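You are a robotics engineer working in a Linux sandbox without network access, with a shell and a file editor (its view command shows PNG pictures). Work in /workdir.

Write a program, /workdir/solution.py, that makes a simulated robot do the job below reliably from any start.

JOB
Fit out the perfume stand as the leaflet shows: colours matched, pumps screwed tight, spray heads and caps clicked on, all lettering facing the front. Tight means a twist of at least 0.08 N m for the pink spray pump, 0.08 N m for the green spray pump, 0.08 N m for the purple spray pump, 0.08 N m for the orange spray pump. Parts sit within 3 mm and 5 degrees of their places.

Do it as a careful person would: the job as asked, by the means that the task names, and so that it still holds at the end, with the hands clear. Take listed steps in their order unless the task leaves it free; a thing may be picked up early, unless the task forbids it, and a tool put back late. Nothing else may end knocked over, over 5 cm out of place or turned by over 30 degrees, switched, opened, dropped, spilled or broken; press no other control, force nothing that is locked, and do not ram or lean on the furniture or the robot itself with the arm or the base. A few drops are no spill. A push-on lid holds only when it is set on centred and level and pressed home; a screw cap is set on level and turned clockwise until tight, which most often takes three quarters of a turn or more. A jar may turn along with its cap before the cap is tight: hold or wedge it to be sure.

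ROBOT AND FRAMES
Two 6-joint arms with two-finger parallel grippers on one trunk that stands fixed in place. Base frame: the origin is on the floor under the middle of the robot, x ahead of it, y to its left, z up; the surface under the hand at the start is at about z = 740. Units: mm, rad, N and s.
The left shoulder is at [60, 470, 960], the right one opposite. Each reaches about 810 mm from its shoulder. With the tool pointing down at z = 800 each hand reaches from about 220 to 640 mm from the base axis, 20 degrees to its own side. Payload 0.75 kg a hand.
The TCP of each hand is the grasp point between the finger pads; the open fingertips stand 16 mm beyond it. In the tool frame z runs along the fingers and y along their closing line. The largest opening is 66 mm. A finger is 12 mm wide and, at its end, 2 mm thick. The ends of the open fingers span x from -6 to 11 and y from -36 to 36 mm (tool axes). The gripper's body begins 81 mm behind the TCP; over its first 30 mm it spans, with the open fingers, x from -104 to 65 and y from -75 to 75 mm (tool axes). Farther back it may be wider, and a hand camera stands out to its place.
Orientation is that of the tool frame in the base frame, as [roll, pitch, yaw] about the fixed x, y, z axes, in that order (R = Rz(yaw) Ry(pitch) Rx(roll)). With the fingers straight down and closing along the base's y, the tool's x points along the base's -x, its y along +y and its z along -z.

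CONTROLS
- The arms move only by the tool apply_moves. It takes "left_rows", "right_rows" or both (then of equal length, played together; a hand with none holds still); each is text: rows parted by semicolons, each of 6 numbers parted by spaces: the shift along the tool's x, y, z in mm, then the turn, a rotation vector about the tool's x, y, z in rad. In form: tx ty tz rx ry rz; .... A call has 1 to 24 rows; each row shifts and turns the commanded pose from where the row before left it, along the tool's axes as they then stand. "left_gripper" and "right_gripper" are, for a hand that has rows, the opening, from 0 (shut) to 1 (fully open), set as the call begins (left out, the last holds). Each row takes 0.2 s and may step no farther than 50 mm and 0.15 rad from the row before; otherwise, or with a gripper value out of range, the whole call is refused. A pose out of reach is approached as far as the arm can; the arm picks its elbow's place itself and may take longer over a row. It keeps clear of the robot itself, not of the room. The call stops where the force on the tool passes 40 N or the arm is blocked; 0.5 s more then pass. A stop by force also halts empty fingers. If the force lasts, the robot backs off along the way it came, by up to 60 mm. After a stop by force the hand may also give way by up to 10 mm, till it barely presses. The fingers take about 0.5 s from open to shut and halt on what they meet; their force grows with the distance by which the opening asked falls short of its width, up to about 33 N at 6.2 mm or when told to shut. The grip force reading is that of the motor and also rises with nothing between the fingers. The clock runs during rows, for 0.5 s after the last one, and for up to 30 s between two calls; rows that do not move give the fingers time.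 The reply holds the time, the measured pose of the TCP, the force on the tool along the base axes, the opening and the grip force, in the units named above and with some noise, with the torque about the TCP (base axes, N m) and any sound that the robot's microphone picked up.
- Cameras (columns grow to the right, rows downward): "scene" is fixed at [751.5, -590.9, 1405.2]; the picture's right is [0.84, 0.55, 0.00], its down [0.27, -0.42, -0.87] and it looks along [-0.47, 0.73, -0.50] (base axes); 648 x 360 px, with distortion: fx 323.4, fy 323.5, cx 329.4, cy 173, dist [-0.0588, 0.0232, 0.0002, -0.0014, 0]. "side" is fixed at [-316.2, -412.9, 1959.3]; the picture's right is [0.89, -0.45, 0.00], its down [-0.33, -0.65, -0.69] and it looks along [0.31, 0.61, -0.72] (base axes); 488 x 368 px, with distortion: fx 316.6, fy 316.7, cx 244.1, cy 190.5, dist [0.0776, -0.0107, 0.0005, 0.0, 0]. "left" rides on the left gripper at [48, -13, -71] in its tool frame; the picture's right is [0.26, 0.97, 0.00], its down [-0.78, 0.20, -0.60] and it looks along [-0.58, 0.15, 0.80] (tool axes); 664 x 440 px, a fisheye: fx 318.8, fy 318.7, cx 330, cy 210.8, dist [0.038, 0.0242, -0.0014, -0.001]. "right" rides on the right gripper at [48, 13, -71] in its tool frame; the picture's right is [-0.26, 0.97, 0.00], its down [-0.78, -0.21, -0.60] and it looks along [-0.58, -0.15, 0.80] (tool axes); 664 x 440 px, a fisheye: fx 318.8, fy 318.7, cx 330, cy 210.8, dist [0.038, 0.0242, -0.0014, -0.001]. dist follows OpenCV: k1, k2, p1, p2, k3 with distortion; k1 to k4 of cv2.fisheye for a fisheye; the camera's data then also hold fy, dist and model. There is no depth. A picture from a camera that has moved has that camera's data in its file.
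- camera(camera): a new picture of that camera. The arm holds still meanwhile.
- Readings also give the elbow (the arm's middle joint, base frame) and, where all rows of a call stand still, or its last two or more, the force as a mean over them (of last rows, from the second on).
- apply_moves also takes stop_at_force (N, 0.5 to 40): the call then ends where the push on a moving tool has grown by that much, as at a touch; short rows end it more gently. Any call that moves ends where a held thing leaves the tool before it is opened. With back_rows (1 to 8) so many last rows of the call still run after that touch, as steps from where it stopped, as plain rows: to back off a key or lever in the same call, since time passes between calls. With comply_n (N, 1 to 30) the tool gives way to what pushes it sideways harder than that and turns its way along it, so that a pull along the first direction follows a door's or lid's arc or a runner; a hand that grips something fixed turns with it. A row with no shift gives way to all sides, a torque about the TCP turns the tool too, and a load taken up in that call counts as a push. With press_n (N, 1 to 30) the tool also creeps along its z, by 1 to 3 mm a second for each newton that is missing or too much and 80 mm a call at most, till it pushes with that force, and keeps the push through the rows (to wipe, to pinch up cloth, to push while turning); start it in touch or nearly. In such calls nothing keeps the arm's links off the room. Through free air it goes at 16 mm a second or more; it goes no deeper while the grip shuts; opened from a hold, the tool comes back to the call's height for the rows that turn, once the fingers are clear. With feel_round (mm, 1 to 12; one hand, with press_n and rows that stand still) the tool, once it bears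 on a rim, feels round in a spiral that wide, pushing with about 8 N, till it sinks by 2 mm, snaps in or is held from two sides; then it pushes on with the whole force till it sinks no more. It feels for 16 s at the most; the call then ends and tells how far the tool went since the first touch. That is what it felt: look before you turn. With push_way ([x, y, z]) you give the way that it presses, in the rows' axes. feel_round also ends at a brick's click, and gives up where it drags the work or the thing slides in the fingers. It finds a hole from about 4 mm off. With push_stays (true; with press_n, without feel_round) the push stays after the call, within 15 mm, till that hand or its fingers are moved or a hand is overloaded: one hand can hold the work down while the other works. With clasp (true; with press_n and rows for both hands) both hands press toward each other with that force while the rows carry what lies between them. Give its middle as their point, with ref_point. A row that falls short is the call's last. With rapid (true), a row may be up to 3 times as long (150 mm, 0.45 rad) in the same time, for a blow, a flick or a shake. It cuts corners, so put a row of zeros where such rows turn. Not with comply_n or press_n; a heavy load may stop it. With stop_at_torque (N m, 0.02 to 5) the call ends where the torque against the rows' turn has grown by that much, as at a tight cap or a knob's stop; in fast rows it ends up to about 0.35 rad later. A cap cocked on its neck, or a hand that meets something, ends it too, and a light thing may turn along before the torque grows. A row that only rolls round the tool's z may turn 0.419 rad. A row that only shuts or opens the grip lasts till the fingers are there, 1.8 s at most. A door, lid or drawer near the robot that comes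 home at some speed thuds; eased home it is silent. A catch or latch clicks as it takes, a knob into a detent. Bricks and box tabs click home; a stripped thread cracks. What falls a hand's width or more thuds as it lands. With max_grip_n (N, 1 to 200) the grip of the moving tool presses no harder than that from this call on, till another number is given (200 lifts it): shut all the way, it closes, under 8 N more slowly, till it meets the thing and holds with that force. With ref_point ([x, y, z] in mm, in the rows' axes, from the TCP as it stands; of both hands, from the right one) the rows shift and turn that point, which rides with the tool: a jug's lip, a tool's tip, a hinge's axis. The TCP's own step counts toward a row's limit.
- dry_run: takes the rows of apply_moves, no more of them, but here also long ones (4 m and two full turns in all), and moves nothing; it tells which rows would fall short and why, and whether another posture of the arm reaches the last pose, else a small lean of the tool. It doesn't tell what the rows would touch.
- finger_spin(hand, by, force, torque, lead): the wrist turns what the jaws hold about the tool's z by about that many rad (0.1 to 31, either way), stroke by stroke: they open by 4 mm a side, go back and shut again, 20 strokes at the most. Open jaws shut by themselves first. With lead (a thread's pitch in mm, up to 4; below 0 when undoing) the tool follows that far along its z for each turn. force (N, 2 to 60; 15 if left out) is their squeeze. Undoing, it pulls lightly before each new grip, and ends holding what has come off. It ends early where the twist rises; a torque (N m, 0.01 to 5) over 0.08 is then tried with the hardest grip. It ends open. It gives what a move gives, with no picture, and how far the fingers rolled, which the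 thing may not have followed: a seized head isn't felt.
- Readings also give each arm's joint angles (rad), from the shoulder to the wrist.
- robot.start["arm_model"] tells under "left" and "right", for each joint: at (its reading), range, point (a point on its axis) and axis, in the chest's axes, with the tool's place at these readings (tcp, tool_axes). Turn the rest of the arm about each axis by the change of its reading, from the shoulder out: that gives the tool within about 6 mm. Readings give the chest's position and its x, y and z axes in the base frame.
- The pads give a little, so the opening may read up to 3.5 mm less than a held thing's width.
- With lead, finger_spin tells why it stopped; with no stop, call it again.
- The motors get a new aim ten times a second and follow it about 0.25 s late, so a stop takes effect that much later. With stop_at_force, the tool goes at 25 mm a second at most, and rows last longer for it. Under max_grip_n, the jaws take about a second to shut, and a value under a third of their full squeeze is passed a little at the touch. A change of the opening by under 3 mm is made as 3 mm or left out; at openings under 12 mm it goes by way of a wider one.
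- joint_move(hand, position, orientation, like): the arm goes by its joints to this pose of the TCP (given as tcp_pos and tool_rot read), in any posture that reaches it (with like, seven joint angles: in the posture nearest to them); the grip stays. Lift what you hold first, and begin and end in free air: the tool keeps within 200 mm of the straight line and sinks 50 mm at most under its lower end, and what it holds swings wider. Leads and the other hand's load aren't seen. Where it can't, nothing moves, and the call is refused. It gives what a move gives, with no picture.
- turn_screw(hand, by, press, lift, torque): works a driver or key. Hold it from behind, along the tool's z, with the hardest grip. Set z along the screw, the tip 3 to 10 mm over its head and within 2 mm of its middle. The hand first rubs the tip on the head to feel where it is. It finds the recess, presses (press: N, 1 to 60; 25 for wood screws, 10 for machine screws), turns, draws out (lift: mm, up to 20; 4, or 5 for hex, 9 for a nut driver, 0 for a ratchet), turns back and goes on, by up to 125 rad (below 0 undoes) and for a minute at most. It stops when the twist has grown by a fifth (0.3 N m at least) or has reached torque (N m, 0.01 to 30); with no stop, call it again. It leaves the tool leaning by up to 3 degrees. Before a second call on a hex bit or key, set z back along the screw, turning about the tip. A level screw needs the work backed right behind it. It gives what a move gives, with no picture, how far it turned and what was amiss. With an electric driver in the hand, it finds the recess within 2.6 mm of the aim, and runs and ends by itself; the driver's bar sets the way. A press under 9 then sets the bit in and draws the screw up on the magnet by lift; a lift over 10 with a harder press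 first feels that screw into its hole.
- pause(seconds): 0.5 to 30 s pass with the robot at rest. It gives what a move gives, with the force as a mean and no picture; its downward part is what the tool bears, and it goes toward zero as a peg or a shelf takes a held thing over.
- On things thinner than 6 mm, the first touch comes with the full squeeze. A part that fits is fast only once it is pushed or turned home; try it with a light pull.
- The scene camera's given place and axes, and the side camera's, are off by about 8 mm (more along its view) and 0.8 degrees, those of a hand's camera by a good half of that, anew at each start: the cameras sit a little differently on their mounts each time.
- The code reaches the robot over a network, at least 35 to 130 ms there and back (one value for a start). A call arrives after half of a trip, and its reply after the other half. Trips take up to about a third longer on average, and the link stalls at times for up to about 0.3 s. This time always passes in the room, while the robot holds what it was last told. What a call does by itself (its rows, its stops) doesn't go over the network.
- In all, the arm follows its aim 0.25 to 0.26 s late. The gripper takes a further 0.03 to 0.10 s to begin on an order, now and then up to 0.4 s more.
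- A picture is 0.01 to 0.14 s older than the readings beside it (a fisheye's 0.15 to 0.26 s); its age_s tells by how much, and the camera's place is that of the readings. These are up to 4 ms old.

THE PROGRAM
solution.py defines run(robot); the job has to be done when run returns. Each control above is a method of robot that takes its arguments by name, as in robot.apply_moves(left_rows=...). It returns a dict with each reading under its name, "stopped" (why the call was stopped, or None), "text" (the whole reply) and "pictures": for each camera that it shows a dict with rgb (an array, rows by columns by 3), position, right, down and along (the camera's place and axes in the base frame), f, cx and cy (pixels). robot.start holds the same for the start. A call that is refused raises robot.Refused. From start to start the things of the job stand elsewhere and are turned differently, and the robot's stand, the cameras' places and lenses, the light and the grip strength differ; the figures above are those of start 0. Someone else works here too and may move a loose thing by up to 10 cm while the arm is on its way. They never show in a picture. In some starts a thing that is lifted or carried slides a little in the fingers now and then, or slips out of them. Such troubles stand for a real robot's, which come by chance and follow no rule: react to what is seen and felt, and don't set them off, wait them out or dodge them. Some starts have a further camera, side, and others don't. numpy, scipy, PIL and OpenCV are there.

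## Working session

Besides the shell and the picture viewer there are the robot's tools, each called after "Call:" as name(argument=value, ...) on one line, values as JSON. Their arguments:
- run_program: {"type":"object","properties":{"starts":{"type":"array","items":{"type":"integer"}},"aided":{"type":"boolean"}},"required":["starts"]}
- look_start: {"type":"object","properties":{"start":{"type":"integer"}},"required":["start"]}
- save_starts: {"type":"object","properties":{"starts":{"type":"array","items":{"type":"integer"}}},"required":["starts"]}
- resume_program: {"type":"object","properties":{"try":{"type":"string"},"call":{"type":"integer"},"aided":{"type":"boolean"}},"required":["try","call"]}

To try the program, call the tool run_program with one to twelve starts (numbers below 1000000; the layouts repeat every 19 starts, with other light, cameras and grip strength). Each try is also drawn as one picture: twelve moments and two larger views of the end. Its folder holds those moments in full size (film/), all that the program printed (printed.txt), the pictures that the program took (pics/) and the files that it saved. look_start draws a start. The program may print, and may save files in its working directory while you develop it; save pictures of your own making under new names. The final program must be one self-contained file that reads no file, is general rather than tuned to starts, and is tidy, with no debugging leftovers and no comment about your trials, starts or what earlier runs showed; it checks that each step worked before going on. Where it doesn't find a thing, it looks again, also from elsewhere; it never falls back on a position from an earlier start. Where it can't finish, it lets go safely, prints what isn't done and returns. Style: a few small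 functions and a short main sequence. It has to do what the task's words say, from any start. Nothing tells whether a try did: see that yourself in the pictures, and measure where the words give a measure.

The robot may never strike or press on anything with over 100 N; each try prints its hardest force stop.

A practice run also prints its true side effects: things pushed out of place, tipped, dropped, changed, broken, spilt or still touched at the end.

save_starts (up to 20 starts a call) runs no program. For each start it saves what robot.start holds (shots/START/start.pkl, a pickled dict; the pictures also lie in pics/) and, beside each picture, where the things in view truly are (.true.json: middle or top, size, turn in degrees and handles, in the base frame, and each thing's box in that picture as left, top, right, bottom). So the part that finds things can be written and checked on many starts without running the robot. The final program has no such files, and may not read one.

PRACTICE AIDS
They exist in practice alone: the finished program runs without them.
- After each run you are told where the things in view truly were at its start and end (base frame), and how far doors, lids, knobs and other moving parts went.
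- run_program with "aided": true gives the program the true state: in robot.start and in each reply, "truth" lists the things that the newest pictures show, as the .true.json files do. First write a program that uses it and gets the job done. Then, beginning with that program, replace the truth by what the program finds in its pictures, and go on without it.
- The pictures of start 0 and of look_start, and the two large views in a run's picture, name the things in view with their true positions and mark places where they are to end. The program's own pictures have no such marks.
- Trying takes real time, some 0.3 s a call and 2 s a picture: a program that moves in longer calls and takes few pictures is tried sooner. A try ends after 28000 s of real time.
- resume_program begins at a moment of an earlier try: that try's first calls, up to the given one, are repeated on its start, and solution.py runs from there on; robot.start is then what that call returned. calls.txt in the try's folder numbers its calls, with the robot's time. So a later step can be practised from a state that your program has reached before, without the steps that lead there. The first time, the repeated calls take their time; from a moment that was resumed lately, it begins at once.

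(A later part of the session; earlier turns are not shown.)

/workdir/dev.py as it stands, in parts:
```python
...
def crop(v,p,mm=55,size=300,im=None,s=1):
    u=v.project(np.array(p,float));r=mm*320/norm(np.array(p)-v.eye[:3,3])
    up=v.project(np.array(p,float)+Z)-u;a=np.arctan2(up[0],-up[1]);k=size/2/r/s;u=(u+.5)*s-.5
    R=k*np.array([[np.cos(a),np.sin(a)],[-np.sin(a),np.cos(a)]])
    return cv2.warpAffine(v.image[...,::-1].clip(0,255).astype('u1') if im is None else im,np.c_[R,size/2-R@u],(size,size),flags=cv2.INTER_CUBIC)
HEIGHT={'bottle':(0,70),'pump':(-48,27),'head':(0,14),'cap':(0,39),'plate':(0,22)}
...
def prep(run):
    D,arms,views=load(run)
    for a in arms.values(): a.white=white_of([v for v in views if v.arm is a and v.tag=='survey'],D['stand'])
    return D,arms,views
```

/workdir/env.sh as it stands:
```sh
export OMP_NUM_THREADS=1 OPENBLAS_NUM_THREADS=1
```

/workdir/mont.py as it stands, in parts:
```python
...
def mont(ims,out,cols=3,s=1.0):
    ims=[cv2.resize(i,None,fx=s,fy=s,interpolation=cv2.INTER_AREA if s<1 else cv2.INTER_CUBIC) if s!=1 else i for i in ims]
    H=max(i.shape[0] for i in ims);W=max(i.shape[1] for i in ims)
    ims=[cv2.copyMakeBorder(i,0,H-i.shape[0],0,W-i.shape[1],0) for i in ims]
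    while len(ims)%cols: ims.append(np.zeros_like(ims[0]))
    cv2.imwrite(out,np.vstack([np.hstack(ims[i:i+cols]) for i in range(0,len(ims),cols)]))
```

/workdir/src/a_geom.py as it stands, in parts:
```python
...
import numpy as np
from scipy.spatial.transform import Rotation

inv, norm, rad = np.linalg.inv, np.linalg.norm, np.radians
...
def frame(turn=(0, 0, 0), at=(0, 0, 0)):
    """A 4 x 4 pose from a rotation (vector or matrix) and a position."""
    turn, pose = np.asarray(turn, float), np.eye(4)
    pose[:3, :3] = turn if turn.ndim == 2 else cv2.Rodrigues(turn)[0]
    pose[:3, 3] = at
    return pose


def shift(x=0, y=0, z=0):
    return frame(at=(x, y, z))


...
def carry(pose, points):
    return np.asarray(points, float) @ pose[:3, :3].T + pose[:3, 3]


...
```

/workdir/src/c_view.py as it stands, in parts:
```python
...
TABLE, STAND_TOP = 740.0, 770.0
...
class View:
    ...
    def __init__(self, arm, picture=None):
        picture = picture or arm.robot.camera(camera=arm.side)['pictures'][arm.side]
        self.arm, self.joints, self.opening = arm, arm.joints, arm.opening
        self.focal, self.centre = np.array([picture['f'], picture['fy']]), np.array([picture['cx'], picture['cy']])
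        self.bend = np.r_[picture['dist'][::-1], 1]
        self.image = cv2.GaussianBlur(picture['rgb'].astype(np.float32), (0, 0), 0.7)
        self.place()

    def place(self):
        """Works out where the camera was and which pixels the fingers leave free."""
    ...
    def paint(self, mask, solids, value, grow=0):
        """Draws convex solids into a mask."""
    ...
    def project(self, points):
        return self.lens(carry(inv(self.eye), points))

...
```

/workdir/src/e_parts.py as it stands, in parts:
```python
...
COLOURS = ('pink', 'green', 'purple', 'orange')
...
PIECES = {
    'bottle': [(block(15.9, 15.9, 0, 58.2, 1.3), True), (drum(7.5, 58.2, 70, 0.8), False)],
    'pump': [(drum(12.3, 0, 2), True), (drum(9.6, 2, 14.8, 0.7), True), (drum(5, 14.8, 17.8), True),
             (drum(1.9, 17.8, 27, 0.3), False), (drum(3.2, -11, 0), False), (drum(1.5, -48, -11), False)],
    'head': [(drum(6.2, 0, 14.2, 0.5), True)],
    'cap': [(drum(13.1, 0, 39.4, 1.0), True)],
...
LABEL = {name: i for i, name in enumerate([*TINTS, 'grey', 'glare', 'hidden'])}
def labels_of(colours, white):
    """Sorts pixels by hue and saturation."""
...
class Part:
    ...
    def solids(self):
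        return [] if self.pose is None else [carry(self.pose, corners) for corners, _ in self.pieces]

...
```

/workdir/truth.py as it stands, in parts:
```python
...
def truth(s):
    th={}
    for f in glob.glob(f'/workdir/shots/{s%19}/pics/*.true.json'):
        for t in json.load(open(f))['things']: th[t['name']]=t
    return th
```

View /workdir/start0/pics/000_scene.png

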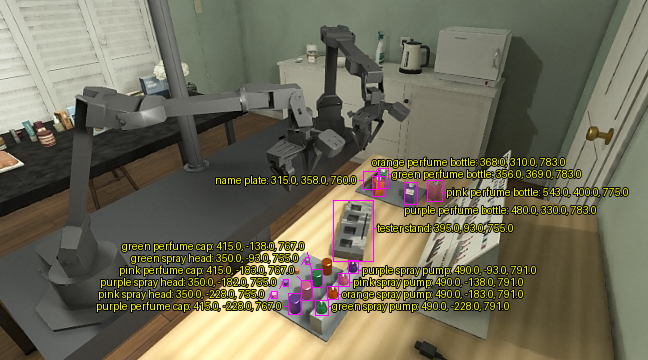

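```bash
cd /workdir && . ./env.sh && cat truth.py lay.py mont.py && cat > t18.py <<'E'
from truth import truth
for n in range(19):
    T=truth(n); s=T['tester stand']
    print(n,'stand',s['centre'][:2],s['yaw'],'plate',T['name plate']['centre'],T['name plate']['yaw'])
    for k in ('bottle','cap','pump','head'):
        print('   ',k,' | '.join('%s %d,%d,%d y%d t%d'%(name[:2],*t['centre'],t['yaw'],t['tilt']) for name,t in T.items() if name.endswith(k)))
E
timeout 60 python3 t18.py; python3 -c "
from truth import truth
T=truth(2)
for k,v in T.items(): print(v)
" | head -8
```

```text
import json,glob,numpy as np
def truth(s):
    th={}
    for f in glob.glob(f'/workdir/shots/{s%19}/pics/*.true.json'):
        for t in json.load(open(f))['things']: th[t['name']]=t
    return th
import json,glob,pickle
for s in range(19):
    th={}
    for f in glob.glob(f'shots/{s}/pics/*.true.json'):
        for t in json.load(open(f))['things']: th[t['name']]=t
    d=pickle.load(open(f'shots/{s}/start.pkl','rb'))
    print('---',s,list(d['pictures']),d['left_tcp_pos'],d['right_tcp_pos'],d['chest position'],{k:v['rgb'].shape[:2] for k,v in d['pictures'].items()})
    for n in sorted(th,key=lambda n:n.split()[-1]):
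        t=th[n]; print('  ',n,t['centre'],t['size'],t['yaw'],t['tilt'],t['foot_top_z'],{k:v for k,v in t.items() if k not in('name','centre','size','yaw','tilt','foot_top_z','box')} or '')
import cv2,numpy as np,sys,glob
def mont(ims,out,cols=3,s=1.0):
    ims=[cv2.resize(i,None,fx=s,fy=s,interpolation=cv2.INTER_AREA if s<1 else cv2.INTER_CUBIC) if s!=1 else i for i in ims]
    H=max(i.shape[0] for i in ims);W=max(i.shape[1] for i in ims)
    ims=[cv2.copyMakeBorder(i,0,H-i.shape[0],0,W-i.shape[1],0) for i in ims]
    while len(ims)%cols: ims.append(np.zeros_like(ims[0]))
    cv2.imwrite(out,np.vstack([np.hstack(ims[i:i+cols]) for i in range(0,len(ims),cols)]))
0 stand [395.0, 93.0] 110.0 plate [315.0, 358.0, 760.0] -91.0
    bottle pi 543,400,775 y-121 t0 | gr 356,369,783 y-77 t0 | pu 480,330,783 y9 t0 | or 368,310,783 y-134 t0
    cap pi 415,-183,767 y-90 t0 | gr 415,-138,767 y-90 t0 | pu 415,-228,767 y-90 t0
    pump pi 490,-138,791 y-90 t0 | gr 490,-228,791 y-90 t0 | pu 490,-93,791 y-90 t0 | or 490,-183,791 y-90 t0
    head pi 350,-228,755 y-90 t0 | gr 350,-93,755 y-90 t0 | pu 350,-182,755 y-90 t0
1 stand [416.0, 142.0] -108.0 plate [277.0, 388.0, 760.0] -95.0
    bottle pi 561,455,775 y112 t0 | gr 415,447,783 y-123 t0 | pu 453,357,783 y-132 t0 | or 346,313,783 y-26 t0
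    cap pi 365,-133,767 y-90 t0 | gr 365,-88,767 y-90 t0 | pu 365,-178,767 y-90 t0
    pump pi 440,-88,791 y-90 t0 | gr 440,-178,791 y-90 t0 | pu 440,-43,791 y-90 t0 | or 440,-133,791 y-90 t0
    head pi 300,-178,755 y-90 t0 | gr 300,-43,755 y-90 t0 | pu 300,-132,755 y-90 t0
2 stand [498.0, 53.0] 85.0 plate [361.0, 269.0, 760.0] -89.0
    bottle pi 642,319,775 y-38 t0 | gr 379,408,756 y121 t90 | pu 544,229,783 y-68 t0 | or 447,219,783 y-4 t0
    cap pi 465,-232,767 y-90 t0 | gr 465,-187,767 y-90 t0 | pu 481,-294,761 y149 t90
    pump pi 540,-187,791 y-90 t0 | gr 540,-277,791 y-90 t0 | pu 540,-142,791 y-90 t0 | or 540,-232,791 y-90 t0
    head pi 400,-277,755 y-90 t0 | gr 400,-142,755 y-90 t0 | pu 400,-232,755 y-90 t0
3 stand [323.0, -9.0] -113.0 plate [235.0, 231.0, 760.0] -86.0
    bottle pi 481,287,775 y153 t0 | gr 269,273,783 y46 t0 | pu 394,189,783 y-95 t0 | or 248,102,756 y-22 t90
    cap pi 315,-283,767 y-90 t0 | gr 315,-238,767 y-90 t0 | pu 315,-328,767 y-90 t0
    pump pi 390,-238,791 y-90 t0 | gr 390,-328,791 y-90 t0 | pu 390,-193,791 y-90 t0 | or 390,-283,791 y-90 t0
    head pi 249,-346,755 y-115 t0 | gr 250,-193,755 y-90 t0 | pu 250,-283,755 y-90 t0
4 stand [320.0, -74.0] -90.0 plate [216.0, 220.0, 760.0] -98.0
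    bottle pi 411,70,775 y-166 t0 | gr 344,259,783 y49 t0 | pu 397,147,783 y-95 t0 | or 298,179,783 y-176 t0
    cap pi 298,-331,767 y-93 t0 | gr 300,-286,767 y-93 t0 | pu 296,-376,767 y-93 t0
    pump pi 375,-290,791 y-93 t0 | gr 371,-380,791 y-93 t0 | pu 377,-245,791 y-93 t0 | or 373,-335,791 y-93 t0
    head pi 231,-373,755 y-93 t0 | gr 237,-238,755 y-93 t0 | pu 233,-328,755 y-93 t0
5 stand [367.0, 44.0] -95.0 plate [236.0, 309.0, 760.0] -91.0
    bottle pi 490,370,756 y100 t90 | gr 280,343,783 y-80 t0 | pu 425,235,783 y143 t0 | or 278,187,756 y-24 t90
    cap pi 310,-222,767 y-88 t0 | gr 309,-177,767 y-88 t0 | pu 312,-267,767 y-88 t0
    pump pi 384,-175,791 y-88 t0 | gr 387,-265,791 y-88 t0 | pu 383,-130,791 y-88 t0 | or 385,-220,791 y-88 t0
    head pi 236,-276,755 y-38 t0 | gr 243,-134,755 y-88 t0 | pu 245,-224,755 y-88 t0
6 stand [353.0, -57.0] -86.0 plate [260.0, 181.0, 760.0] -81.0
    bottle pi 504,207,775 y107 t0 | gr 297,248,783 y85 t0 | pu 484,93,756 y29 t90 | or 335,158,783 y-88 t0
    cap pi 351,-327,767 y-93 t0 | gr 354,-282,767 y-93 t0 | pu 331,-386,761 y-176 t90
    pump pi 429,-287,791 y-93 t0 | gr 423,-376,791 y-93 t0 | pu 431,-242,791 y-93 t0 | or 426,-332,791 y-93 t0
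    head pi 284,-368,755 y-93 t0 | gr 291,-234,755 y-93 t0 | pu 286,-324,755 y-93 t0
7 stand [413.0, 46.0] -83.0 plate [335.0, 290.0, 760.0] -90.0
    bottle pi 519,353,783 y125 t0 | gr 465,271,783 y-88 t0 | pu 582,318,756 y-136 t90 | or 394,267,783 y-74 t0
    cap pi 413,-227,767 y-90 t0 | gr 413,-182,767 y-90 t0 | pu 413,-272,767 y-90 t0
    pump pi 488,-182,791 y-90 t0 | gr 488,-272,791 y-90 t0 | pu 489,-137,791 y-90 t0 | or 488,-227,791 y-90 t0
    head pi 348,-271,755 y-90 t0 | gr 349,-136,755 y-90 t0 | pu 348,-226,755 y-90 t0
8 stand [427.0, 81.0] -74.0 plate [331.0, 339.0, 760.0] -89.0
    bottle pi 608,402,775 y-72 t0 | gr 404,400,783 y-104 t0 | pu 509,216,756 y94 t90 | or 404,266,783 y111 t0
    cap pi 415,-183,767 y-90 t0 | gr 415,-138,767 y-90 t0 | pu 415,-228,767 y-90 t0
    pump pi 490,-138,791 y-90 t0 | gr 490,-228,791 y-90 t0 | pu 490,-93,791 y-90 t0 | or 490,-183,791 y-90 t0
    head pi 366,-238,755 y59 t0 | gr 350,-93,755 y-90 t0 | pu 350,-183,755 y-90 t0
9 stand [475.0, 56.0] -98.0 plate [366.0, 326.0, 760.0] -100.0
    bottle pi 639,304,775 y159 t0 | gr 422,346,783 y11 t0 | pu 602,219,756 y49 t90 | or 429,279,783 y-107 t0
    cap pi 444,-214,767 y-92 t0 | gr 446,-169,767 y-92 t0 | pu 443,-259,767 y-92 t0
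    pump pi 483,-172,761 y-142 t99 | gr 518,-261,791 y-92 t0 | pu 522,-126,791 y-92 t0 | or 519,-216,791 y-92 t0
    head pi 394,-261,755 y-160 t0 | gr 382,-122,755 y-92 t0 | pu 379,-212,755 y-92 t0
10 stand [316.0, 55.0] -140.0 plate [209.0, 286.0, 760.0] -92.0
    bottle pi 401,330,783 y121 t0 | gr 291,401,756 y167 t90 | pu 445,247,756 y-89 t90 | or 242,300,783 y79 t0
    cap pi 315,-232,767 y-90 t0 | gr 315,-187,767 y-90 t0 | pu 315,-277,767 y-90 t0
    pump pi 390,-187,791 y-90 t0 | gr 390,-277,791 y-90 t0 | pu 356,-111,753 y156 t99 | or 390,-232,791 y-90 t0
    head pi 250,-277,755 y-90 t0 | gr 250,-142,755 y-90 t0 | pu 250,-232,755 y-90 t0
11 stand [452.0, 92.0] 102.0 plate [313.0, 327.0, 760.0] -74.0
    bottle pi 643,391,775 y45 t0 | gr 376,419,783 y-176 t0 | pu 491,254,756 y-153 t90 | or 383,301,783 y-142 t0
    cap pi 398,-185,767 y-91 t0 | gr 399,-140,767 y-91 t0 | pu 398,-230,767 y-91 t0
    pump pi 474,-141,791 y-91 t0 | gr 473,-231,791 y-91 t0 | pu 447,-92,763 y-113 t102 | or 473,-186,791 y-91 t0
    head pi 333,-229,755 y-91 t0 | gr 335,-94,755 y-91 t0 | pu 333,-184,755 y-91 t0
12 stand [408.0, -43.0] -103.0 plate [303.0, 200.0, 760.0] -94.0
    bottle pi 659,238,775 y107 t0 | gr 415,231,783 y-149 t0 | pu 476,246,783 y-127 t0 | or 355,204,783 y-59 t0
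    cap pi 415,-332,767 y-90 t0 | gr 415,-287,767 y-90 t0 | pu 415,-377,767 y-90 t0
    pump pi 490,-287,791 y-90 t0 | gr 490,-377,791 y-90 t0 | pu 490,-243,791 y-90 t0 | or 490,-332,791 y-90 t0
    head pi 350,-377,755 y-90 t0 | gr 336,-228,755 y-66 t0 | pu 338,-346,755 y-33 t0
13 stand [413.0, 92.0] -92.0 plate [349.0, 350.0, 760.0] -87.0
    bottle pi 536,232,775 y151 t0 | gr 390,398,783 y-67 t0 | pu 533,342,783 y92 t0 | or 274,400,756 y80 t90
    cap pi 415,-182,767 y-90 t0 | gr 415,-137,767 y-90 t0 | pu 415,-227,767 y-90 t0
    pump pi 490,-137,791 y-90 t0 | gr 490,-227,791 y-90 t0 | pu 490,-92,791 y-90 t0 | or 490,-182,791 y-90 t0
    head pi 350,-227,755 y-90 t0 | gr 350,-92,755 y-90 t0 | pu 350,-182,755 y-90 t0
14 stand [456.0, -10.0] -79.0 plate [385.0, 240.0, 760.0] -90.0
    bottle pi 578,122,775 y130 t0 | gr 451,381,756 y22 t90 | pu 668,286,775 y108 t0 | or 423,223,783 y-164 t0
    cap pi 465,-282,767 y-90 t0 | gr 465,-237,767 y-90 t0 | pu 465,-327,767 y-90 t0
    pump pi 540,-237,791 y-90 t0 | gr 540,-327,791 y-90 t0 | pu 540,-192,791 y-90 t0 | or 540,-282,791 y-90 t0
    head pi 400,-327,755 y-90 t0 | gr 400,-192,755 y-90 t0 | pu 400,-282,755 y-90 t0
15 stand [512.0, 140.0] -105.0 plate [395.0, 396.0, 760.0] -83.0
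    bottle pi 572,391,783 y131 t0 | gr 436,464,783 y-70 t0 | pu 637,383,756 y-100 t90 | or 465,342,783 y143 t0
    cap pi 465,-132,767 y-90 t0 | gr 465,-87,767 y-90 t0 | pu 465,-177,767 y-90 t0
    pump pi 540,-87,791 y-90 t0 | gr 540,-177,791 y-90 t0 | pu 540,-42,791 y-90 t0 | or 540,-132,791 y-90 t0
    head pi 381,-197,755 y-116 t0 | gr 400,-42,755 y-90 t0 | pu 400,-132,755 y-90 t0
16 stand [308.0, -8.0] -116.0 plate [235.0, 240.0, 760.0] -90.0
    bottle pi 464,306,775 y167 t0 | gr 303,296,783 y-20 t0 | pu 374,259,783 y74 t0 | or 305,205,783 y-97 t0
    cap pi 315,-283,767 y-90 t0 | gr 315,-238,767 y-90 t0 | pu 316,-344,761 y166 t90
    pump pi 390,-237,791 y-90 t0 | gr 390,-328,791 y-90 t0 | pu 390,-193,791 y-90 t0 | or 390,-283,791 y-90 t0
    head pi 250,-328,755 y-90 t0 | gr 250,-193,755 y-90 t0 | pu 250,-283,755 y-90 t0
17 stand [318.0, 84.0] -101.0 plate [230.0, 342.0, 760.0] -87.0
    bottle pi 493,362,775 y-12 t0 | gr 298,381,783 y-101 t0 | pu 462,231,756 y-135 t90 | or 302,311,783 y-94 t0
    cap pi 315,-183,767 y-90 t0 | gr 315,-138,767 y-90 t0 | pu 302,-246,761 y-165 t90
    pump pi 390,-138,791 y-90 t0 | gr 390,-228,791 y-90 t0 | pu 390,-93,791 y-90 t0 | or 390,-183,791 y-90 t0
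    head pi 250,-228,755 y-90 t0 | gr 250,-93,755 y-90 t0 | pu 250,-183,755 y-90 t0
18 stand [344.0, -81.0] 159.0 plate [263.0, 215.0, 760.0] -95.0
    bottle pi 472,82,775 y165 t0 | gr 327,84,756 y82 t90 | pu 510,283,756 y-69 t90 | or 336,240,783 y128 t0
    cap pi 358,-325,767 y-89 t0 | gr 357,-280,767 y-89 t0 | pu 359,-370,767 y-89 t0
    pump pi 432,-278,791 y-89 t0 | gr 434,-368,791 y-89 t0 | pu 432,-233,791 y-89 t0 | or 433,-323,791 y-89 t0
    head pi 294,-371,755 y-89 t0 | gr 283,-228,755 y-137 t0 | pu 293,-326,755 y-89 t0
{'name': 'tester stand', 'centre': [498.0, 53.0, 755.0], 'size': [240.0, 85.0, 30.0], 'yaw': 85.0, 'tilt': 0, 'foot_top_z': [740.0, 770.0], 'box': [199, 138, 348, 229]}
{'name': 'pink perfume bottle', 'centre': [642.0, 319.0, 775.0], 'size': [32.0, 32.0, 70.0], 'yaw': -38.0, 'tilt': 0, 'foot_top_z': [740.0, 810.0], 'box': [377, 262, 404, 302]}
{'name': 'green perfume bottle', 'centre': [379.0, 408.0, 756.0], 'size': [32.0, 32.0, 70.0], 'yaw': 121.0, 'tilt': 90, 'foot_top_z': [740.0, 772.0], 'box': [480, 153, 523, 194]}
{'name': 'purple perfume bottle', 'centre': [544.0, 229.0, 783.0], 'size': [32.0, 32.0, 70.0], 'yaw': -68.0, 'tilt': 0, 'foot_top_z': [748.0, 818.0], 'box': [353, 218, 377, 260]}
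{'name': 'orange perfume bottle', 'centre': [447.0, 219.0, 783.0], 'size': [32.0, 32.0, 70.0], 'yaw': -4.0, 'tilt': 0, 'foot_top_z': [748.0, 818.0], 'box': [365, 166, 400, 211]}
{'name': 'name plate', 'centre': [361.0, 269.0, 760.0], 'size': [120.0, 3.0, 22.0], 'yaw': -89.0, 'tilt': 0, 'foot_top_z': [749.0, 771.0], 'box': [395, 125, 475, 155]}
{'name': 'pink spray pump', 'centre': [540.0, -187.0, 791.0], 'size': [25.0, 25.0, 75.0], 'yaw': -90.0, 'tilt': 0, 'foot_top_z': [754.0, 829.0]}
{'name': 'pink spray head', 'centre': [400.0, -277.0, 755.0], 'size': [13.0, 12.0, 14.0], 'yaw': -90.0, 'tilt': 0, 'foot_top_z': [748.0, 762.0], 'box': [50, 71, 64, 84]}
```

```bash
cd /workdir && . ./env.sh && cat > t19.py <<'E'
from dev import *
D,arms,views=prep(sys.argv[1])
print([(v.index,v.arm.side) for v in views if v.tag=='survey'])
ims=[cv2.rotate(v.image[...,::-1].clip(0,255).astype('u1'),cv2.ROTATE_180) for v in views[:12]]
mont(ims,'v/m.png',3,0.8)
E
timeout 100 python3 t19.py 010_start28
```

```text
[(0, 'left'), (1, 'left'), (2, 'left'), (3, 'left'), (4, 'left'), (5, 'left'), (6, 'right'), (7, 'right'), (8, 'right'), (9, 'right'), (10, 'right'), (11, 'right'), (12, 'right'), (13, 'right'), (14, 'right'), (15, 'right'), (16, 'right'), (17, 'right'), (18, 'right'), (19, 'right'), (20, 'left'), (21, 'left'), (22, 'left'), (23, 'left'), (24, 'left'), (25, 'left'), (26, 'left'), (27, 'left')]
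```

View /workdir/v/m.png

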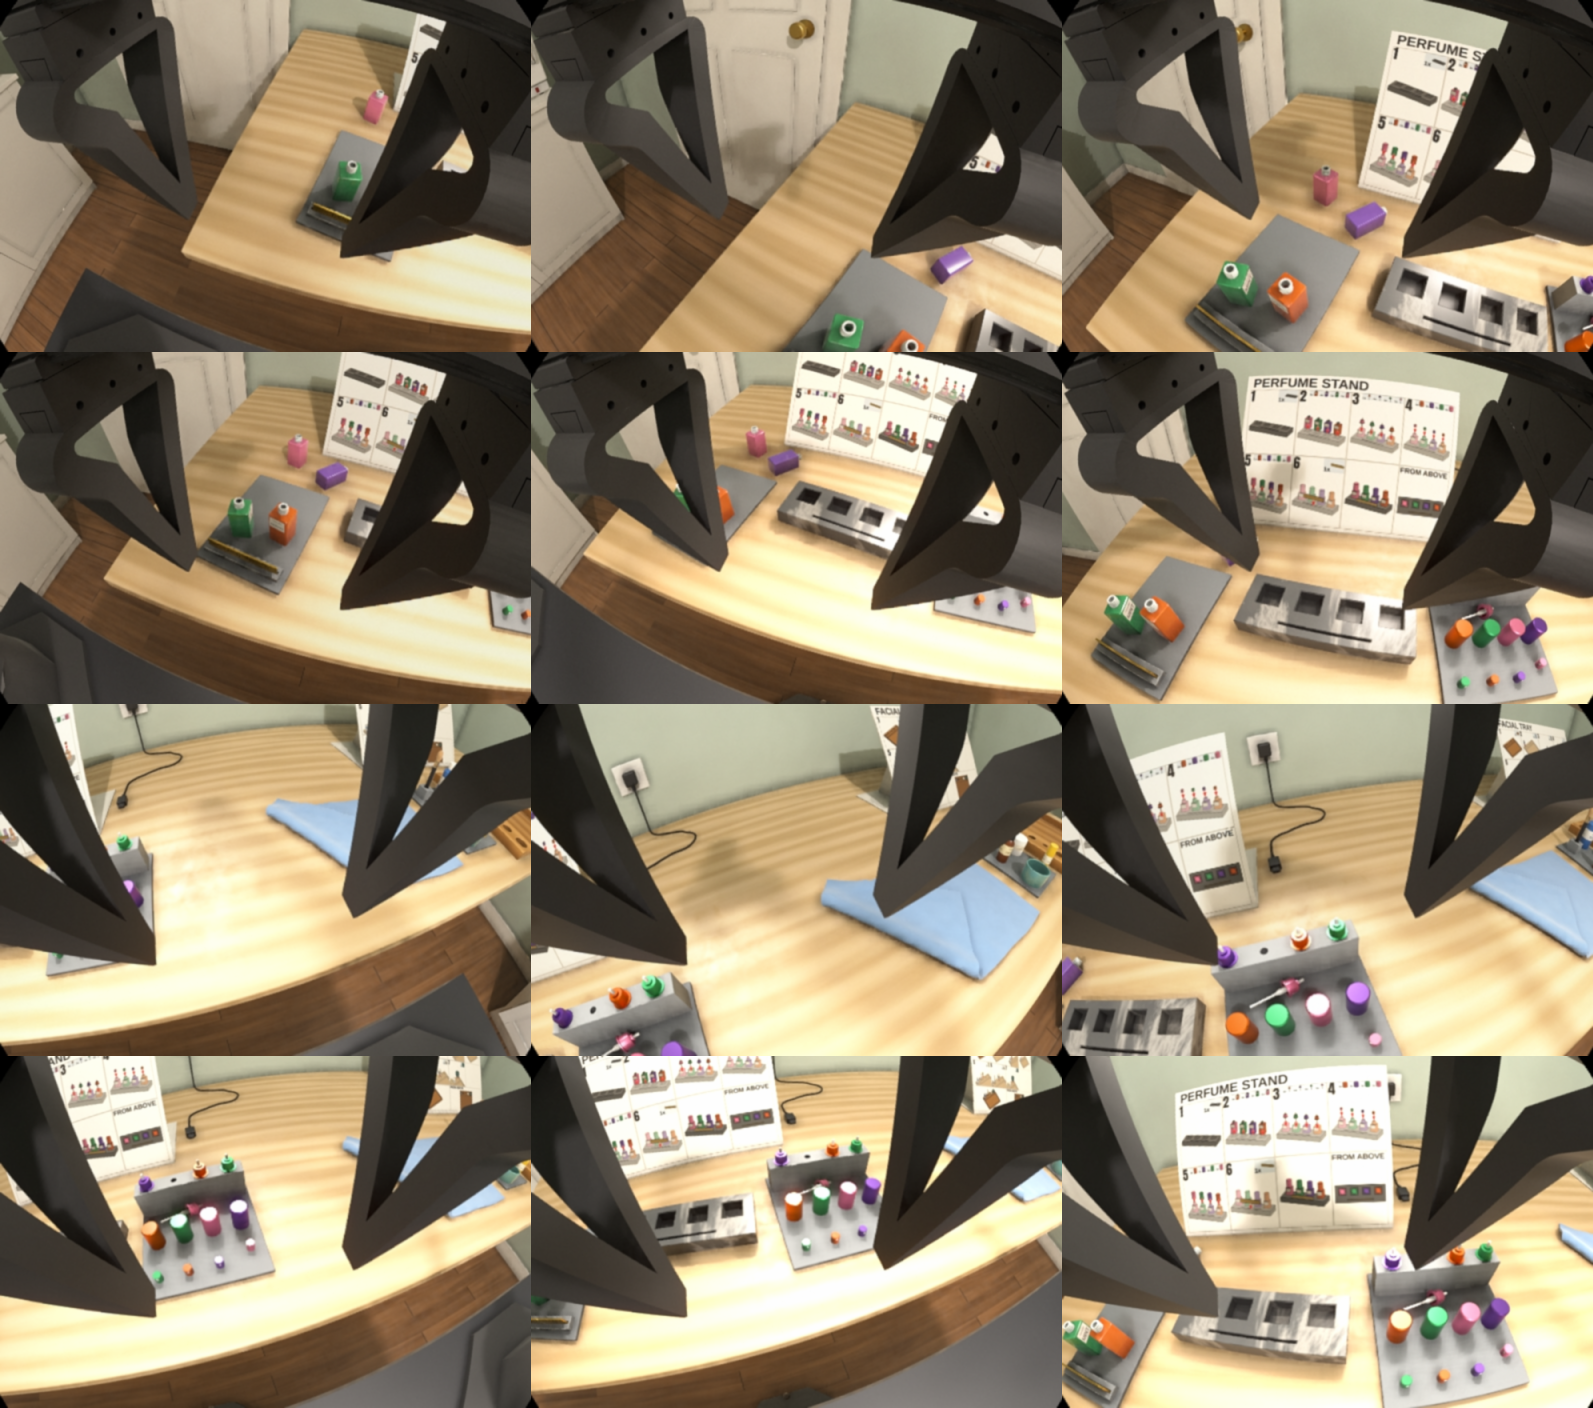

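```bash
cd /workdir && . ./env.sh && cat > t20.py <<'E'
from dev import *
PAL=np.array([(180,105,255),(0,200,0),(200,0,140),(0,110,255),(0,255,255),(120,170,200),(110,110,110),(255,255,255),(0,0,0)],'u1')
ims=[];lf=[]
for run in ('010_start19','010_start21','010_start22','010_start24','010_start28','010_start29','010_start30','010_start33','010_start35','010_start37'):
    D,arms,views=prep(run)
    for i in (3,8):
        v=views[i];L=labels_of(v.image,v.arm.white);L[v.free<1]=8
        ims.append(cv2.rotate(PAL[L],cv2.ROTATE_180))
    v=views[10];p=D['stand'][:3,3]+[205,-120,45]
    lf.append(crop(views[11],p,110,330))
mont(ims,'v/m.png',4,0.6);mont(lf,'v/m2.png',5)
E
timeout 200 python3 t20.py
```

```text
(no output)
```

View /workdir/v/m.png

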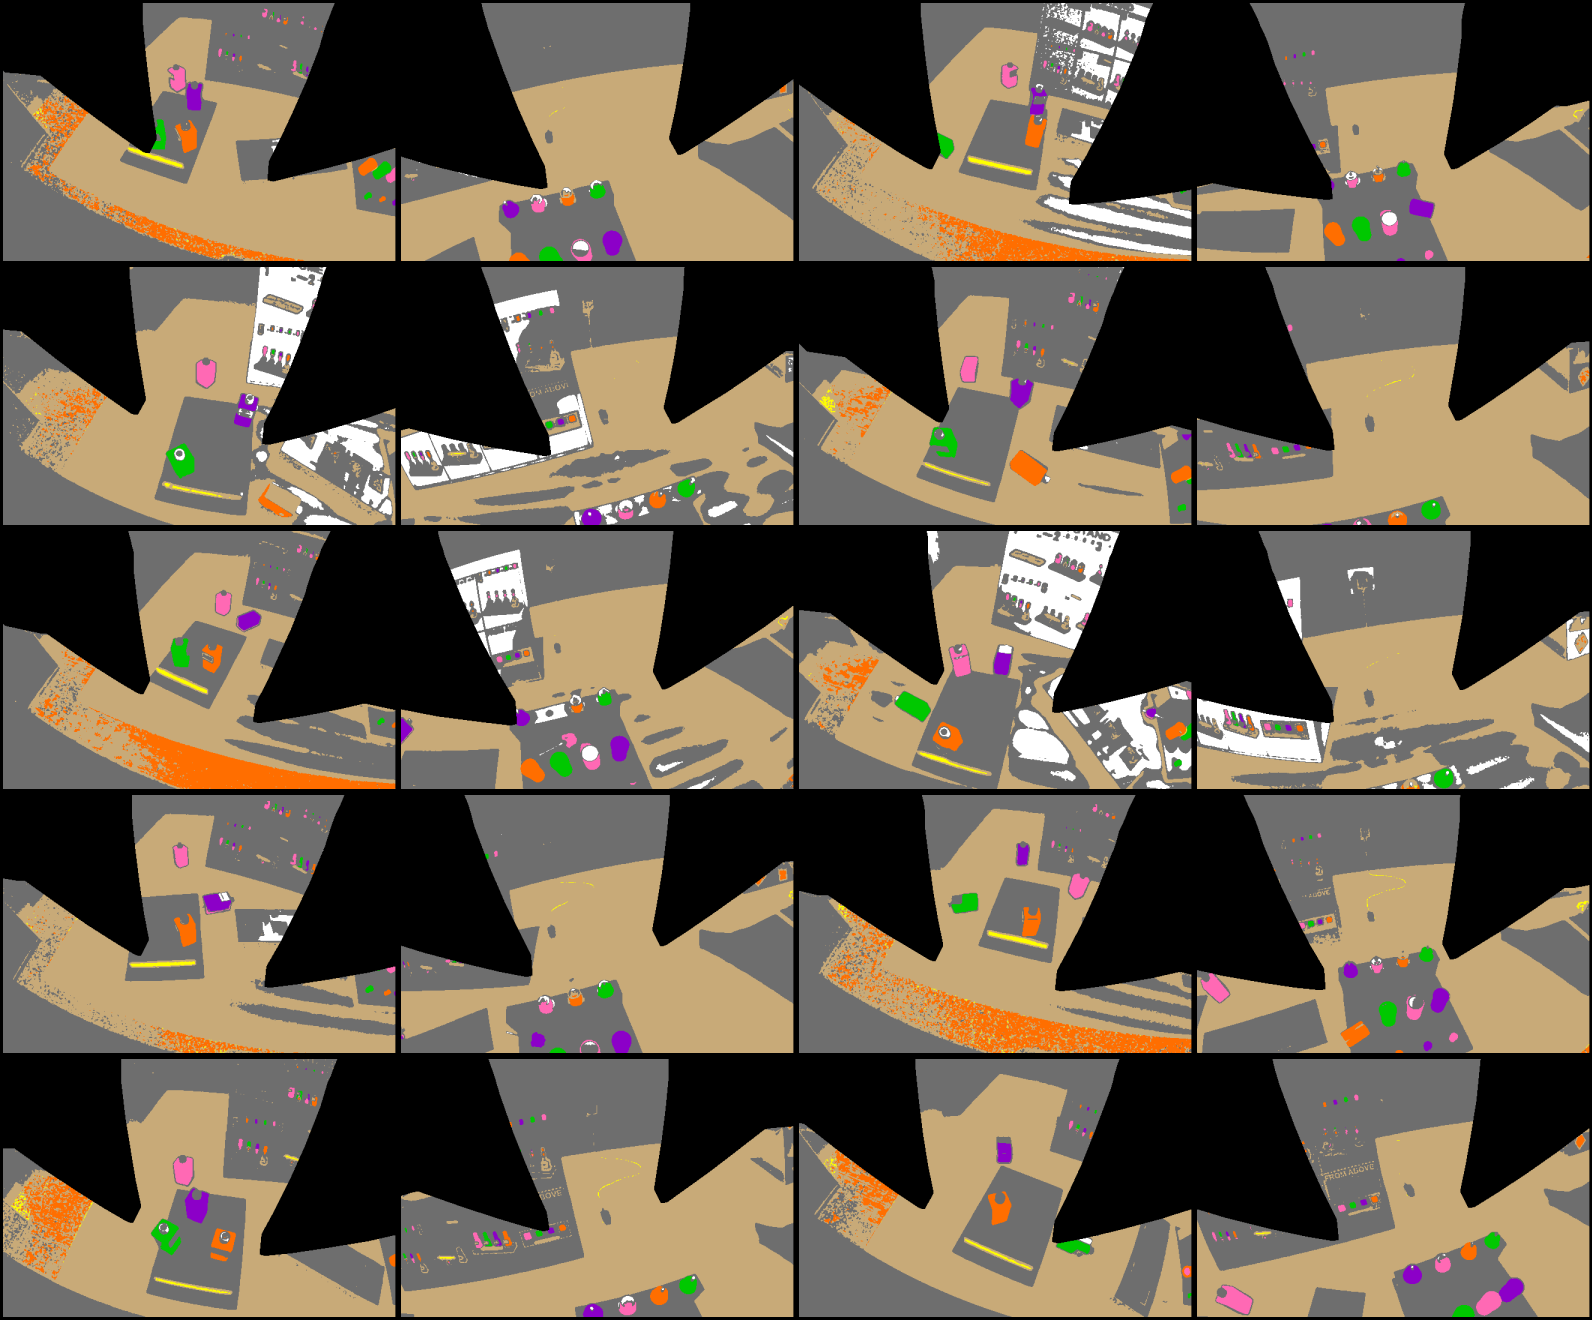

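View /workdir/v/m2.png

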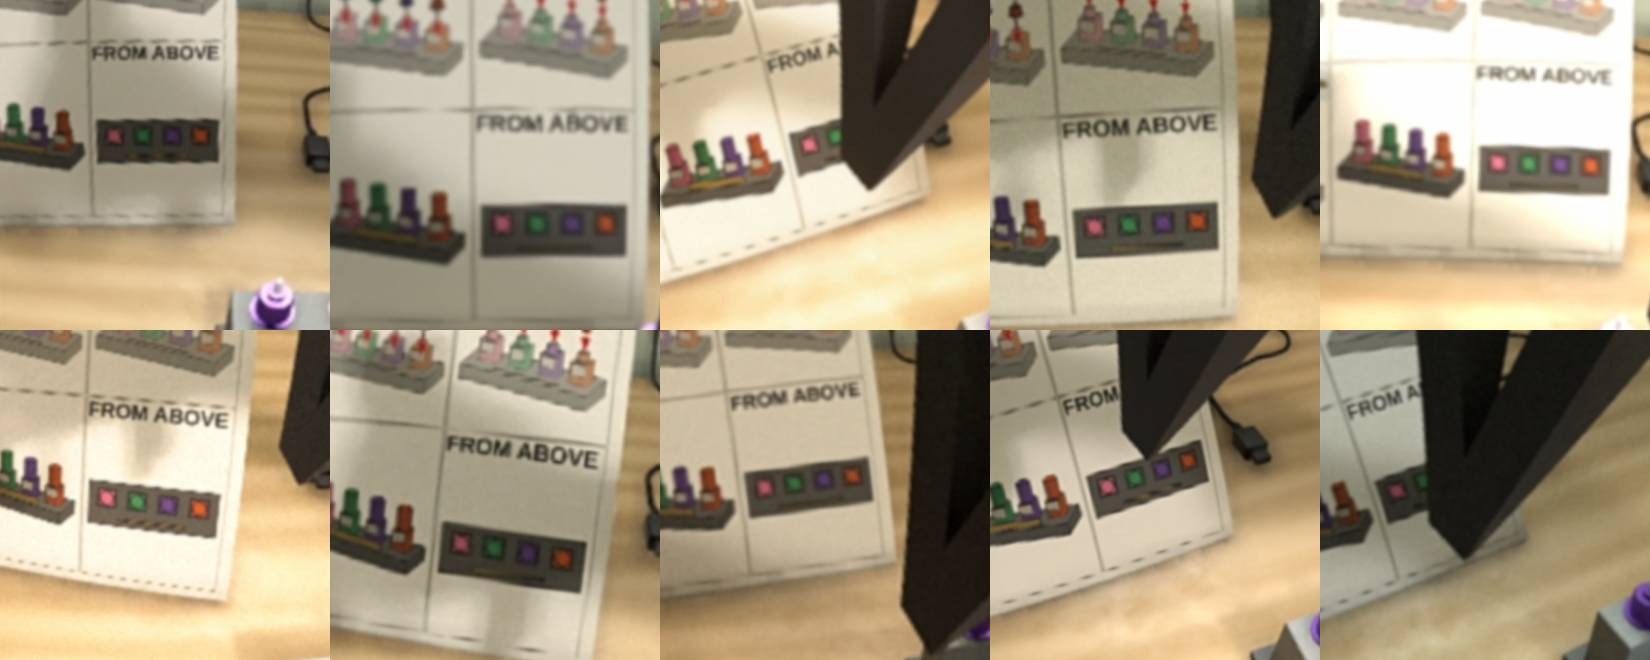

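```bash
cd /workdir && . ./env.sh && cat > src/f_find.py <<'E'


# ---------------------------------------------------------------- finding parts

WORKSPACE = np.array([(170, -560, TABLE), (760, 600, TABLE + 100)])
VOXEL = 2.0


def label_image(view):
    if view.labels is None:
        view.labels = labels_of(view.image, view.arm.white)
    return np.where(view.free > 0, view.labels, LABEL['hidden'])


def votes(views, points):
    """For each label and point, in how many pictures the point falls on that label."""
    counts = np.zeros((len(LABEL), len(points)), np.float32)
    for view in views:
        labels = label_image(view)
        column, row = np.clip(view.project(points) + 0.5, 0, np.subtract(labels.shape[::-1], 1)).astype(int).T
        counts[labels[row, column], np.arange(len(points))] += 1
    return counts


def colour_share(counts, colour):
    """How well the pictures agree on a colour. Glare and other colours may only hide it, so they count less."""
    weights = np.array([{colour: 1, 'wood': 1, 'grey': 1, 'hidden': 0}.get(name, 0.4) for name in LABEL])
    return counts[LABEL[colour]] / (weights @ counts + 0.5)


class Hull:
    """The voxels that the pictures agree to show in one colour."""

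    def __init__(self, views, colour, low=WORKSPACE[0], high=WORKSPACE[1]):
        self.low = np.maximum(low, WORKSPACE[0])
        shape = np.ceil((np.minimum(high, WORKSPACE[1]) - self.low) / VOXEL / 3).astype(int).clip(1)
        coarse = np.argwhere(np.ones(shape, bool)) * 3 + 1
        likely = colour_share(votes(views, self.low + coarse * VOXEL), colour).reshape(shape) > 0.3
        fine = np.argwhere(np.kron(binary_dilation(likely, np.ones((3, 3, 3))), np.ones((3, 3, 3), bool)))
        self.filled = np.zeros(shape * 3, np.float32)
        self.filled[tuple(fine.T)] = np.clip(colour_share(votes(views, self.low + fine * VOXEL), colour) / 0.35 - 1.2, 0, 1)

    def at(self, points):
        index = np.clip((points - self.low) / VOXEL + 0.5, 0, np.subtract(self.filled.shape, 1)).astype(int)
        return self.filled[index[..., 0], index[..., 1], index[..., 2]]

    def remove(self, solids):
        index = np.argwhere(self.filled)
        self.filled[tuple(index[outside(solids, self.low + index * VOXEL) < 5].T)] = 0

    def guesses(self, kind, count=3):
        """The poses in which a kind of part fills the voxels best, with empty ones round it."""
        painted = [corners for corners, paint in PIECES[kind] if paint]
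        middle = np.vstack(painted).mean(0)
        cloud = middle + np.random.default_rng(0).uniform(-1, 1, (4000, 3)) * (np.ptp(np.vstack(painted), axis=0) / 2 + 7)
        depth = outside(painted, cloud)
        core, shell = cloud[depth < 0][:70] - middle, cloud[(depth > 3) & (depth < 7)][:90] - middle
        centres = self.low + np.argwhere(self.filled[::2, ::2, ::2] > 0.4) * 2 * VOXEL
        found = []
        for turn in postures(kind):
            usable = centres[centres[:, 2] + carry(turn, np.vstack(painted) - middle)[:, 2].min() > TABLE - 4]
            inner = self.at(usable[:, None] + carry(turn, core)).mean(1)
            usable, inner = usable[inner > 0.25], inner[inner > 0.25]
            scores = inner - self.at(usable[:, None] + carry(turn, shell)).mean(1)
            for _ in range(count if len(usable) else 0):
                found.append((scores.max(), shift(*usable[scores.argmax()]) @ turn @ shift(*-middle)))
                scores[norm(usable - usable[scores.argmax()], axis=1) < 25] = -1
        best = []
        for score, pose in sorted(found, key=lambda guess: -guess[0]):
            if score > 0.15 and not any(norm(carry(pose, middle) - carry(other, middle)) < 20
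                                        and abs(pose[:3, 2] @ other[:3, 2]) > 0.6 for other in best):
                best.append(pose)
        return best[:count]


def outside(solids, points):
    """How far points lie outside the nearest of some convex solids."""
    faces = [ConvexHull(corners).equations for corners in solids]
    return np.min([(points @ face[:, :3].T + face[:, 3]).max(1, initial=-99) for face in faces], 0)


def postures(kind):
    """The ways in which a part may stand or lie, leaving out those that look alike."""
    standing = {'bottle': range(0, 90, 15), 'plate': range(0, 180, 4)}.get(kind, [0])
    lying = {'pump': range(0, 360, 30), 'plate': []}.get(kind, range(0, 180, 15))
    return ([frame(rad(yaw) * Z) for yaw in standing]
            + [frame(rad(yaw) * Z) @ frame(rad(99 if kind == 'pump' else 90) * X) for yaw in lying])


def agreement(view, colour, pieces, pose):
    """The share of a part's outline that its colour fills, less the share just outside; and how many pixels tell."""
    mask, eye = np.zeros(view.free.shape, np.uint8), carry(inv(pose), view.eye[:3, 3])
    view.paint(mask, [carry(pose, corners) for corners, painted in pieces if painted], 1, 4)
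    for corners, painted in sorted(pieces, key=lambda piece: -np.sign(eye[2] - piece[0][:, 2].mean()) * 1e3 + abs(eye[2] - piece[0][:, 2].mean()), reverse=True):
        view.paint(mask, [carry(pose, corners)], 2 if painted else 1)
    labels = label_image(view)
    counts = [np.bincount(labels[mask == value], minlength=len(LABEL)) for value in (2, 1)]
    return colour_share(counts[0], colour) - colour_share(counts[1], colour), counts[0][:-1].sum()


def nearest_views(views, point, count=10):
    """The closest of the pictures that show a point."""
    seeing = [view for view in views if votes([view], point[None])[LABEL['hidden'], 0] == 0]
    return sorted(seeing, key=lambda view: norm(view.eye[:3, 3] - point))[:count]
E
python3 - <<'E'
import re
p='/workdir/src/a_geom.py';s=open(p).read()
s=s.replace("from scipy.spatial.transform import Rotation","from scipy.ndimage import binary_dilation\nfrom scipy.spatial import ConvexHull\nfrom scipy.spatial.transform import Rotation");open(p,'w').write(s)
p='/workdir/src/c_view.py';s=open(p).read()
s=s.replace("        self.place()\n\n    def place","        self.labels = None\n        self.place()\n\n    def place");open(p,'w').write(s)
E
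cat > t21.py <<'E'
from dev import *
RUNS=['010_start%d'%i for i in (19,21,22,24,28,29,30,33,35,37)]+['011_start12','012_start1','012_start4']
NAMES={'bottle':'%s perfume bottle','pump':'%s spray pump','head':'%s spray head','cap':'%s perfume cap','plate':'name plate%.0s'}
def world(run):
    D,arms,views=prep(run);views=[v for v in views if v.tag=='survey'];T=truth(int(run.split('start')[1]));tr=T['tester stand']
    G=D['stand']@inv(frame(rad(tr['yaw'])*Z,(*tr['centre'][:2],770)))
    return D,arms,views,T,G
if __name__=='__main__':
  for run in sys.argv[1:] or RUNS:
    D,arms,views,T,G=world(run);print(run)
    for c in COLOURS+('gold',):
        t0=time.time();H=Hull(views,c);t1=time.time()-t0
        for k in (('bottle','cap','pump','head') if c!='gold' else ('plate',)):
            t0=time.time();gs=H.guesses(k);t=T.get(NAMES[k]%c);out=[]
            for g in gs:
                ctr=carry(g,sum(HEIGHT[k])/2*Z);vs=nearest_views(views,carry(g,PIECES[k][0][0].mean(0)))
                ag=np.array([agreement(v,c,PIECES[k],g) for v in vs])
                out.append('%s t%d a%.2f n%d'%((ctr-carry(G,t['centre']) if t else ctr).round(),np.degrees(np.arccos(g[2,2])),ag[:,0].mean(),len(vs)))
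            print('  ',c,k,t and t['tilt'],'%.1f %.1f'%(t1,time.time()-t0),' | '.join(out))
            if gs: H.remove([carry(gs[0],x) for x,_ in PIECES[k]])
E
timeout 500 python3 t21.py 010_start28 010_start22
```

```text
010_start28
   pink bottle 0 2.0 0.3 [-11. -12.  15.] t0 a0.53 n10 | [1. 4. 1.] t90 a0.50 n10 | [ 13.  16. -23.] t90 a0.53 n10
   pink cap 0 2.0 0.2 [203. 530.   9.] t90 a0.36 n10 | [-1. -2.  5.] t0 a0.43 n10 | [-1. -1.  9.] t90 a0.38 n10
   pink pump 99 2.0 0.2 [  8. -16. -16.] t0 a0.54 n10 | [ 27. -20.   2.] t99 a0.48 n10 | [ 3. -3.  2.] t99 a0.59 n10
   pink head 0 2.0 0.2 [301. 190.  53.] t90 a0.60 n10 | [301. 190.  53.] t90 a0.59 n10 | [317. 282.  69.] t90 a0.45 n10
   green bottle 0 1.0 0.2 [  26. -518.   -5.] t0 a0.40 n10 | [  28. -520.  -11.] t90 a0.38 n10 | [  26. -514.  -11.] t90 a0.39 n10
   green cap 0 1.0 0.1 [-31. 513. -11.] t90 a0.24 n10 | [-35. 510.   1.] t90 a0.32 n9 | [-43. 517.  25.] t0 a0.29 n10
   green pump 0 1.0 0.1 [  1. -18.  20.] t99 a0.67 n10 | [17. -8. 20.] t99 a0.66 n10 | [1. 1. 2.] t0 a0.78 n10
   green head 0 1.0 0.1 [ 1. -1.  1.] t0 a0.74 n10 | [ 1. -1.  1.] t90 a0.65 n10 | [ 1. -1.  1.] t90 a0.61 n10
   purple bottle 90 1.0 0.3 [-10.  -7.   8.] t90 a0.56 n10 | [-22.   5.  18.] t0 a0.40 n10 | [-158. -479.   26.] t0 a0.40 n10
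   purple cap 0 1.0 0.2 [-0. -0.  9.] t90 a0.46 n10 | [-0. -1.  5.] t0 a0.59 n10 | [168. 491. -11.] t90 a0.30 n10
   purple pump 0 1.0 0.2 [  7. -14.  20.] t99 a0.63 n10 | [ -8. -14.  20.] t99 a0.63 n10 | [20. -2. 16.] t99 a0.66 n10
   purple head 0 1.0 0.2 [-0.  1.  5.] t90 a0.58 n9 | [-0.  1.  1.] t0 a0.62 n9 | [ 60. -48.  -3.] t90 a0.37 n10
   orange bottle 0 2.6 0.5 [ -5. -11.   3.] t0 a0.46 n10 | [ 1. 11. -7.] t90 a0.50 n9 | [  19. -411.   -9.] t0 a0.38 n10
   orange cap None 2.6 0.4 [ 446. -116.  776.] t0 a0.55 n10 | [ 446. -120.  772.] t90 a0.49 n10 | [430. 304. 768.] t0 a0.22 n10
   orange pump 0 2.6 0.4 [19.  0. 20.] t99 a0.63 n10 | [  9. -16.  20.] t99 a0.59 n10 | [ -5. -16.  20.] t99 a0.61 n10
   orange head None 2.6 0.4 [ 450. -120.  744.] t90 a0.33 n10 | [ 694. -136.  804.] t90 a0.45 n10 | [ 446. -120.  744.] t90 a0.36 n10
   gold plate 0 0.7 0.0 
010_start22
   pink bottle 0 2.0 0.3 [ 2.  6. -3.] t90 a0.58 n10 | [ -9. -11.  11.] t0 a0.51 n10 | [-10. -10.  13.] t90 a0.49 n10
   pink cap 0 2.0 0.2 [ 0. -6.  5.] t90 a0.44 n10 | [76. 42. 41.] t90 a0.35 n10 | [ 1. -2.  5.] t0 a0.59 n10
   pink pump 0 2.0 0.2 [ -8. -15.  20.] t99 a0.60 n10 | [ 11. -15.  20.] t99 a0.53 n10 | [ 1.  1. -2.] t0 a0.62 n10
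   pink head 0 2.0 0.2 [135. 125.  65.] t90 a0.21 n10 | [319. 217.  49.] t90 a0.58 n10 | [135. 125.  65.] t0 a0.19 n10
   green bottle 0 1.0 0.3 [ -5.  -8. -15.] t90 a0.42 n9 | [-9. -6. 11.] t0 a0.47 n9 | [  43. -514.   -5.] t0 a0.40 n9
   green cap 0 1.0 0.2 [ 0. -3.  9.] t90 a0.44 n9 | [0. 1. 5.] t0 a0.70 n9 | [-56. 497.  37.] t90 a0.28 n8
   green pump 0 1.0 0.2 [ 11. -17.  20.] t99 a0.53 n10 | [-14.  -6.  24.] t99 a0.61 n10 | [-130.  603.  -10.] t0 a0.28 n8
   green head 0 1.0 0.1 [ 1. -0.  1.] t0 a0.81 n10 | [ 1. -1.  1.] t90 a0.69 n10 | [ 1. -0.  1.] t90 a0.68 n10
   purple bottle 0 1.0 0.3 [ 2.  4. -7.] t90 a0.40 n10 | [-5. -6.  3.] t0 a0.47 n10 | [ 10.  16. -31.] t90 a0.38 n10
   purple cap 0 1.0 0.1 [ 1. -1.  9.] t90 a0.47 n8 | [1. 3. 5.] t0 a0.66 n9 | [ 73. 139.  41.] t90 a0.43 n10
   purple pump 0 1.0 0.2 [13. 14. 24.] t99 a0.59 n10 | [ 6. -8. 24.] t99 a0.60 n10 | [ 1.  0. -2.] t0 a0.72 n10
   purple head 0 1.0 0.1 [2. 1. 5.] t90 a0.63 n10 | [ 2. -2.  1.] t0 a0.68 n10 | [154. 462.  49.] t0 a0.35 n10
   orange bottle 90 1.1 0.1 [  65. -299.   18.] t0 a0.40 n10 | [  67. -305.    8.] t90 a0.40 n10 | [  59. -294.   16.] t90 a0.32 n10
   orange cap None 1.1 0.1 [ 390. -284.  808.] t90 a0.35 n10 | [ 390. -288.  808.] t90 a0.36 n10 | [ 390. -280.  804.] t0 a0.36 n10
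   orange pump 0 1.1 0.1 [-66.  58. -54.] t0 a0.14 n10 | [-83.  49. -32.] t99 a0.23 n10 | [-66.  73. -36.] t99 a-0.05 n10
   orange head None 1.1 0.1 [ 382. -260.  824.] t90 a0.28 n10 | [226.  92. 764.] t90 a0.33 n10 | [ 570. -192.  804.] t90 a0.45 n10
   gold plate 0 0.7 0.0 
```

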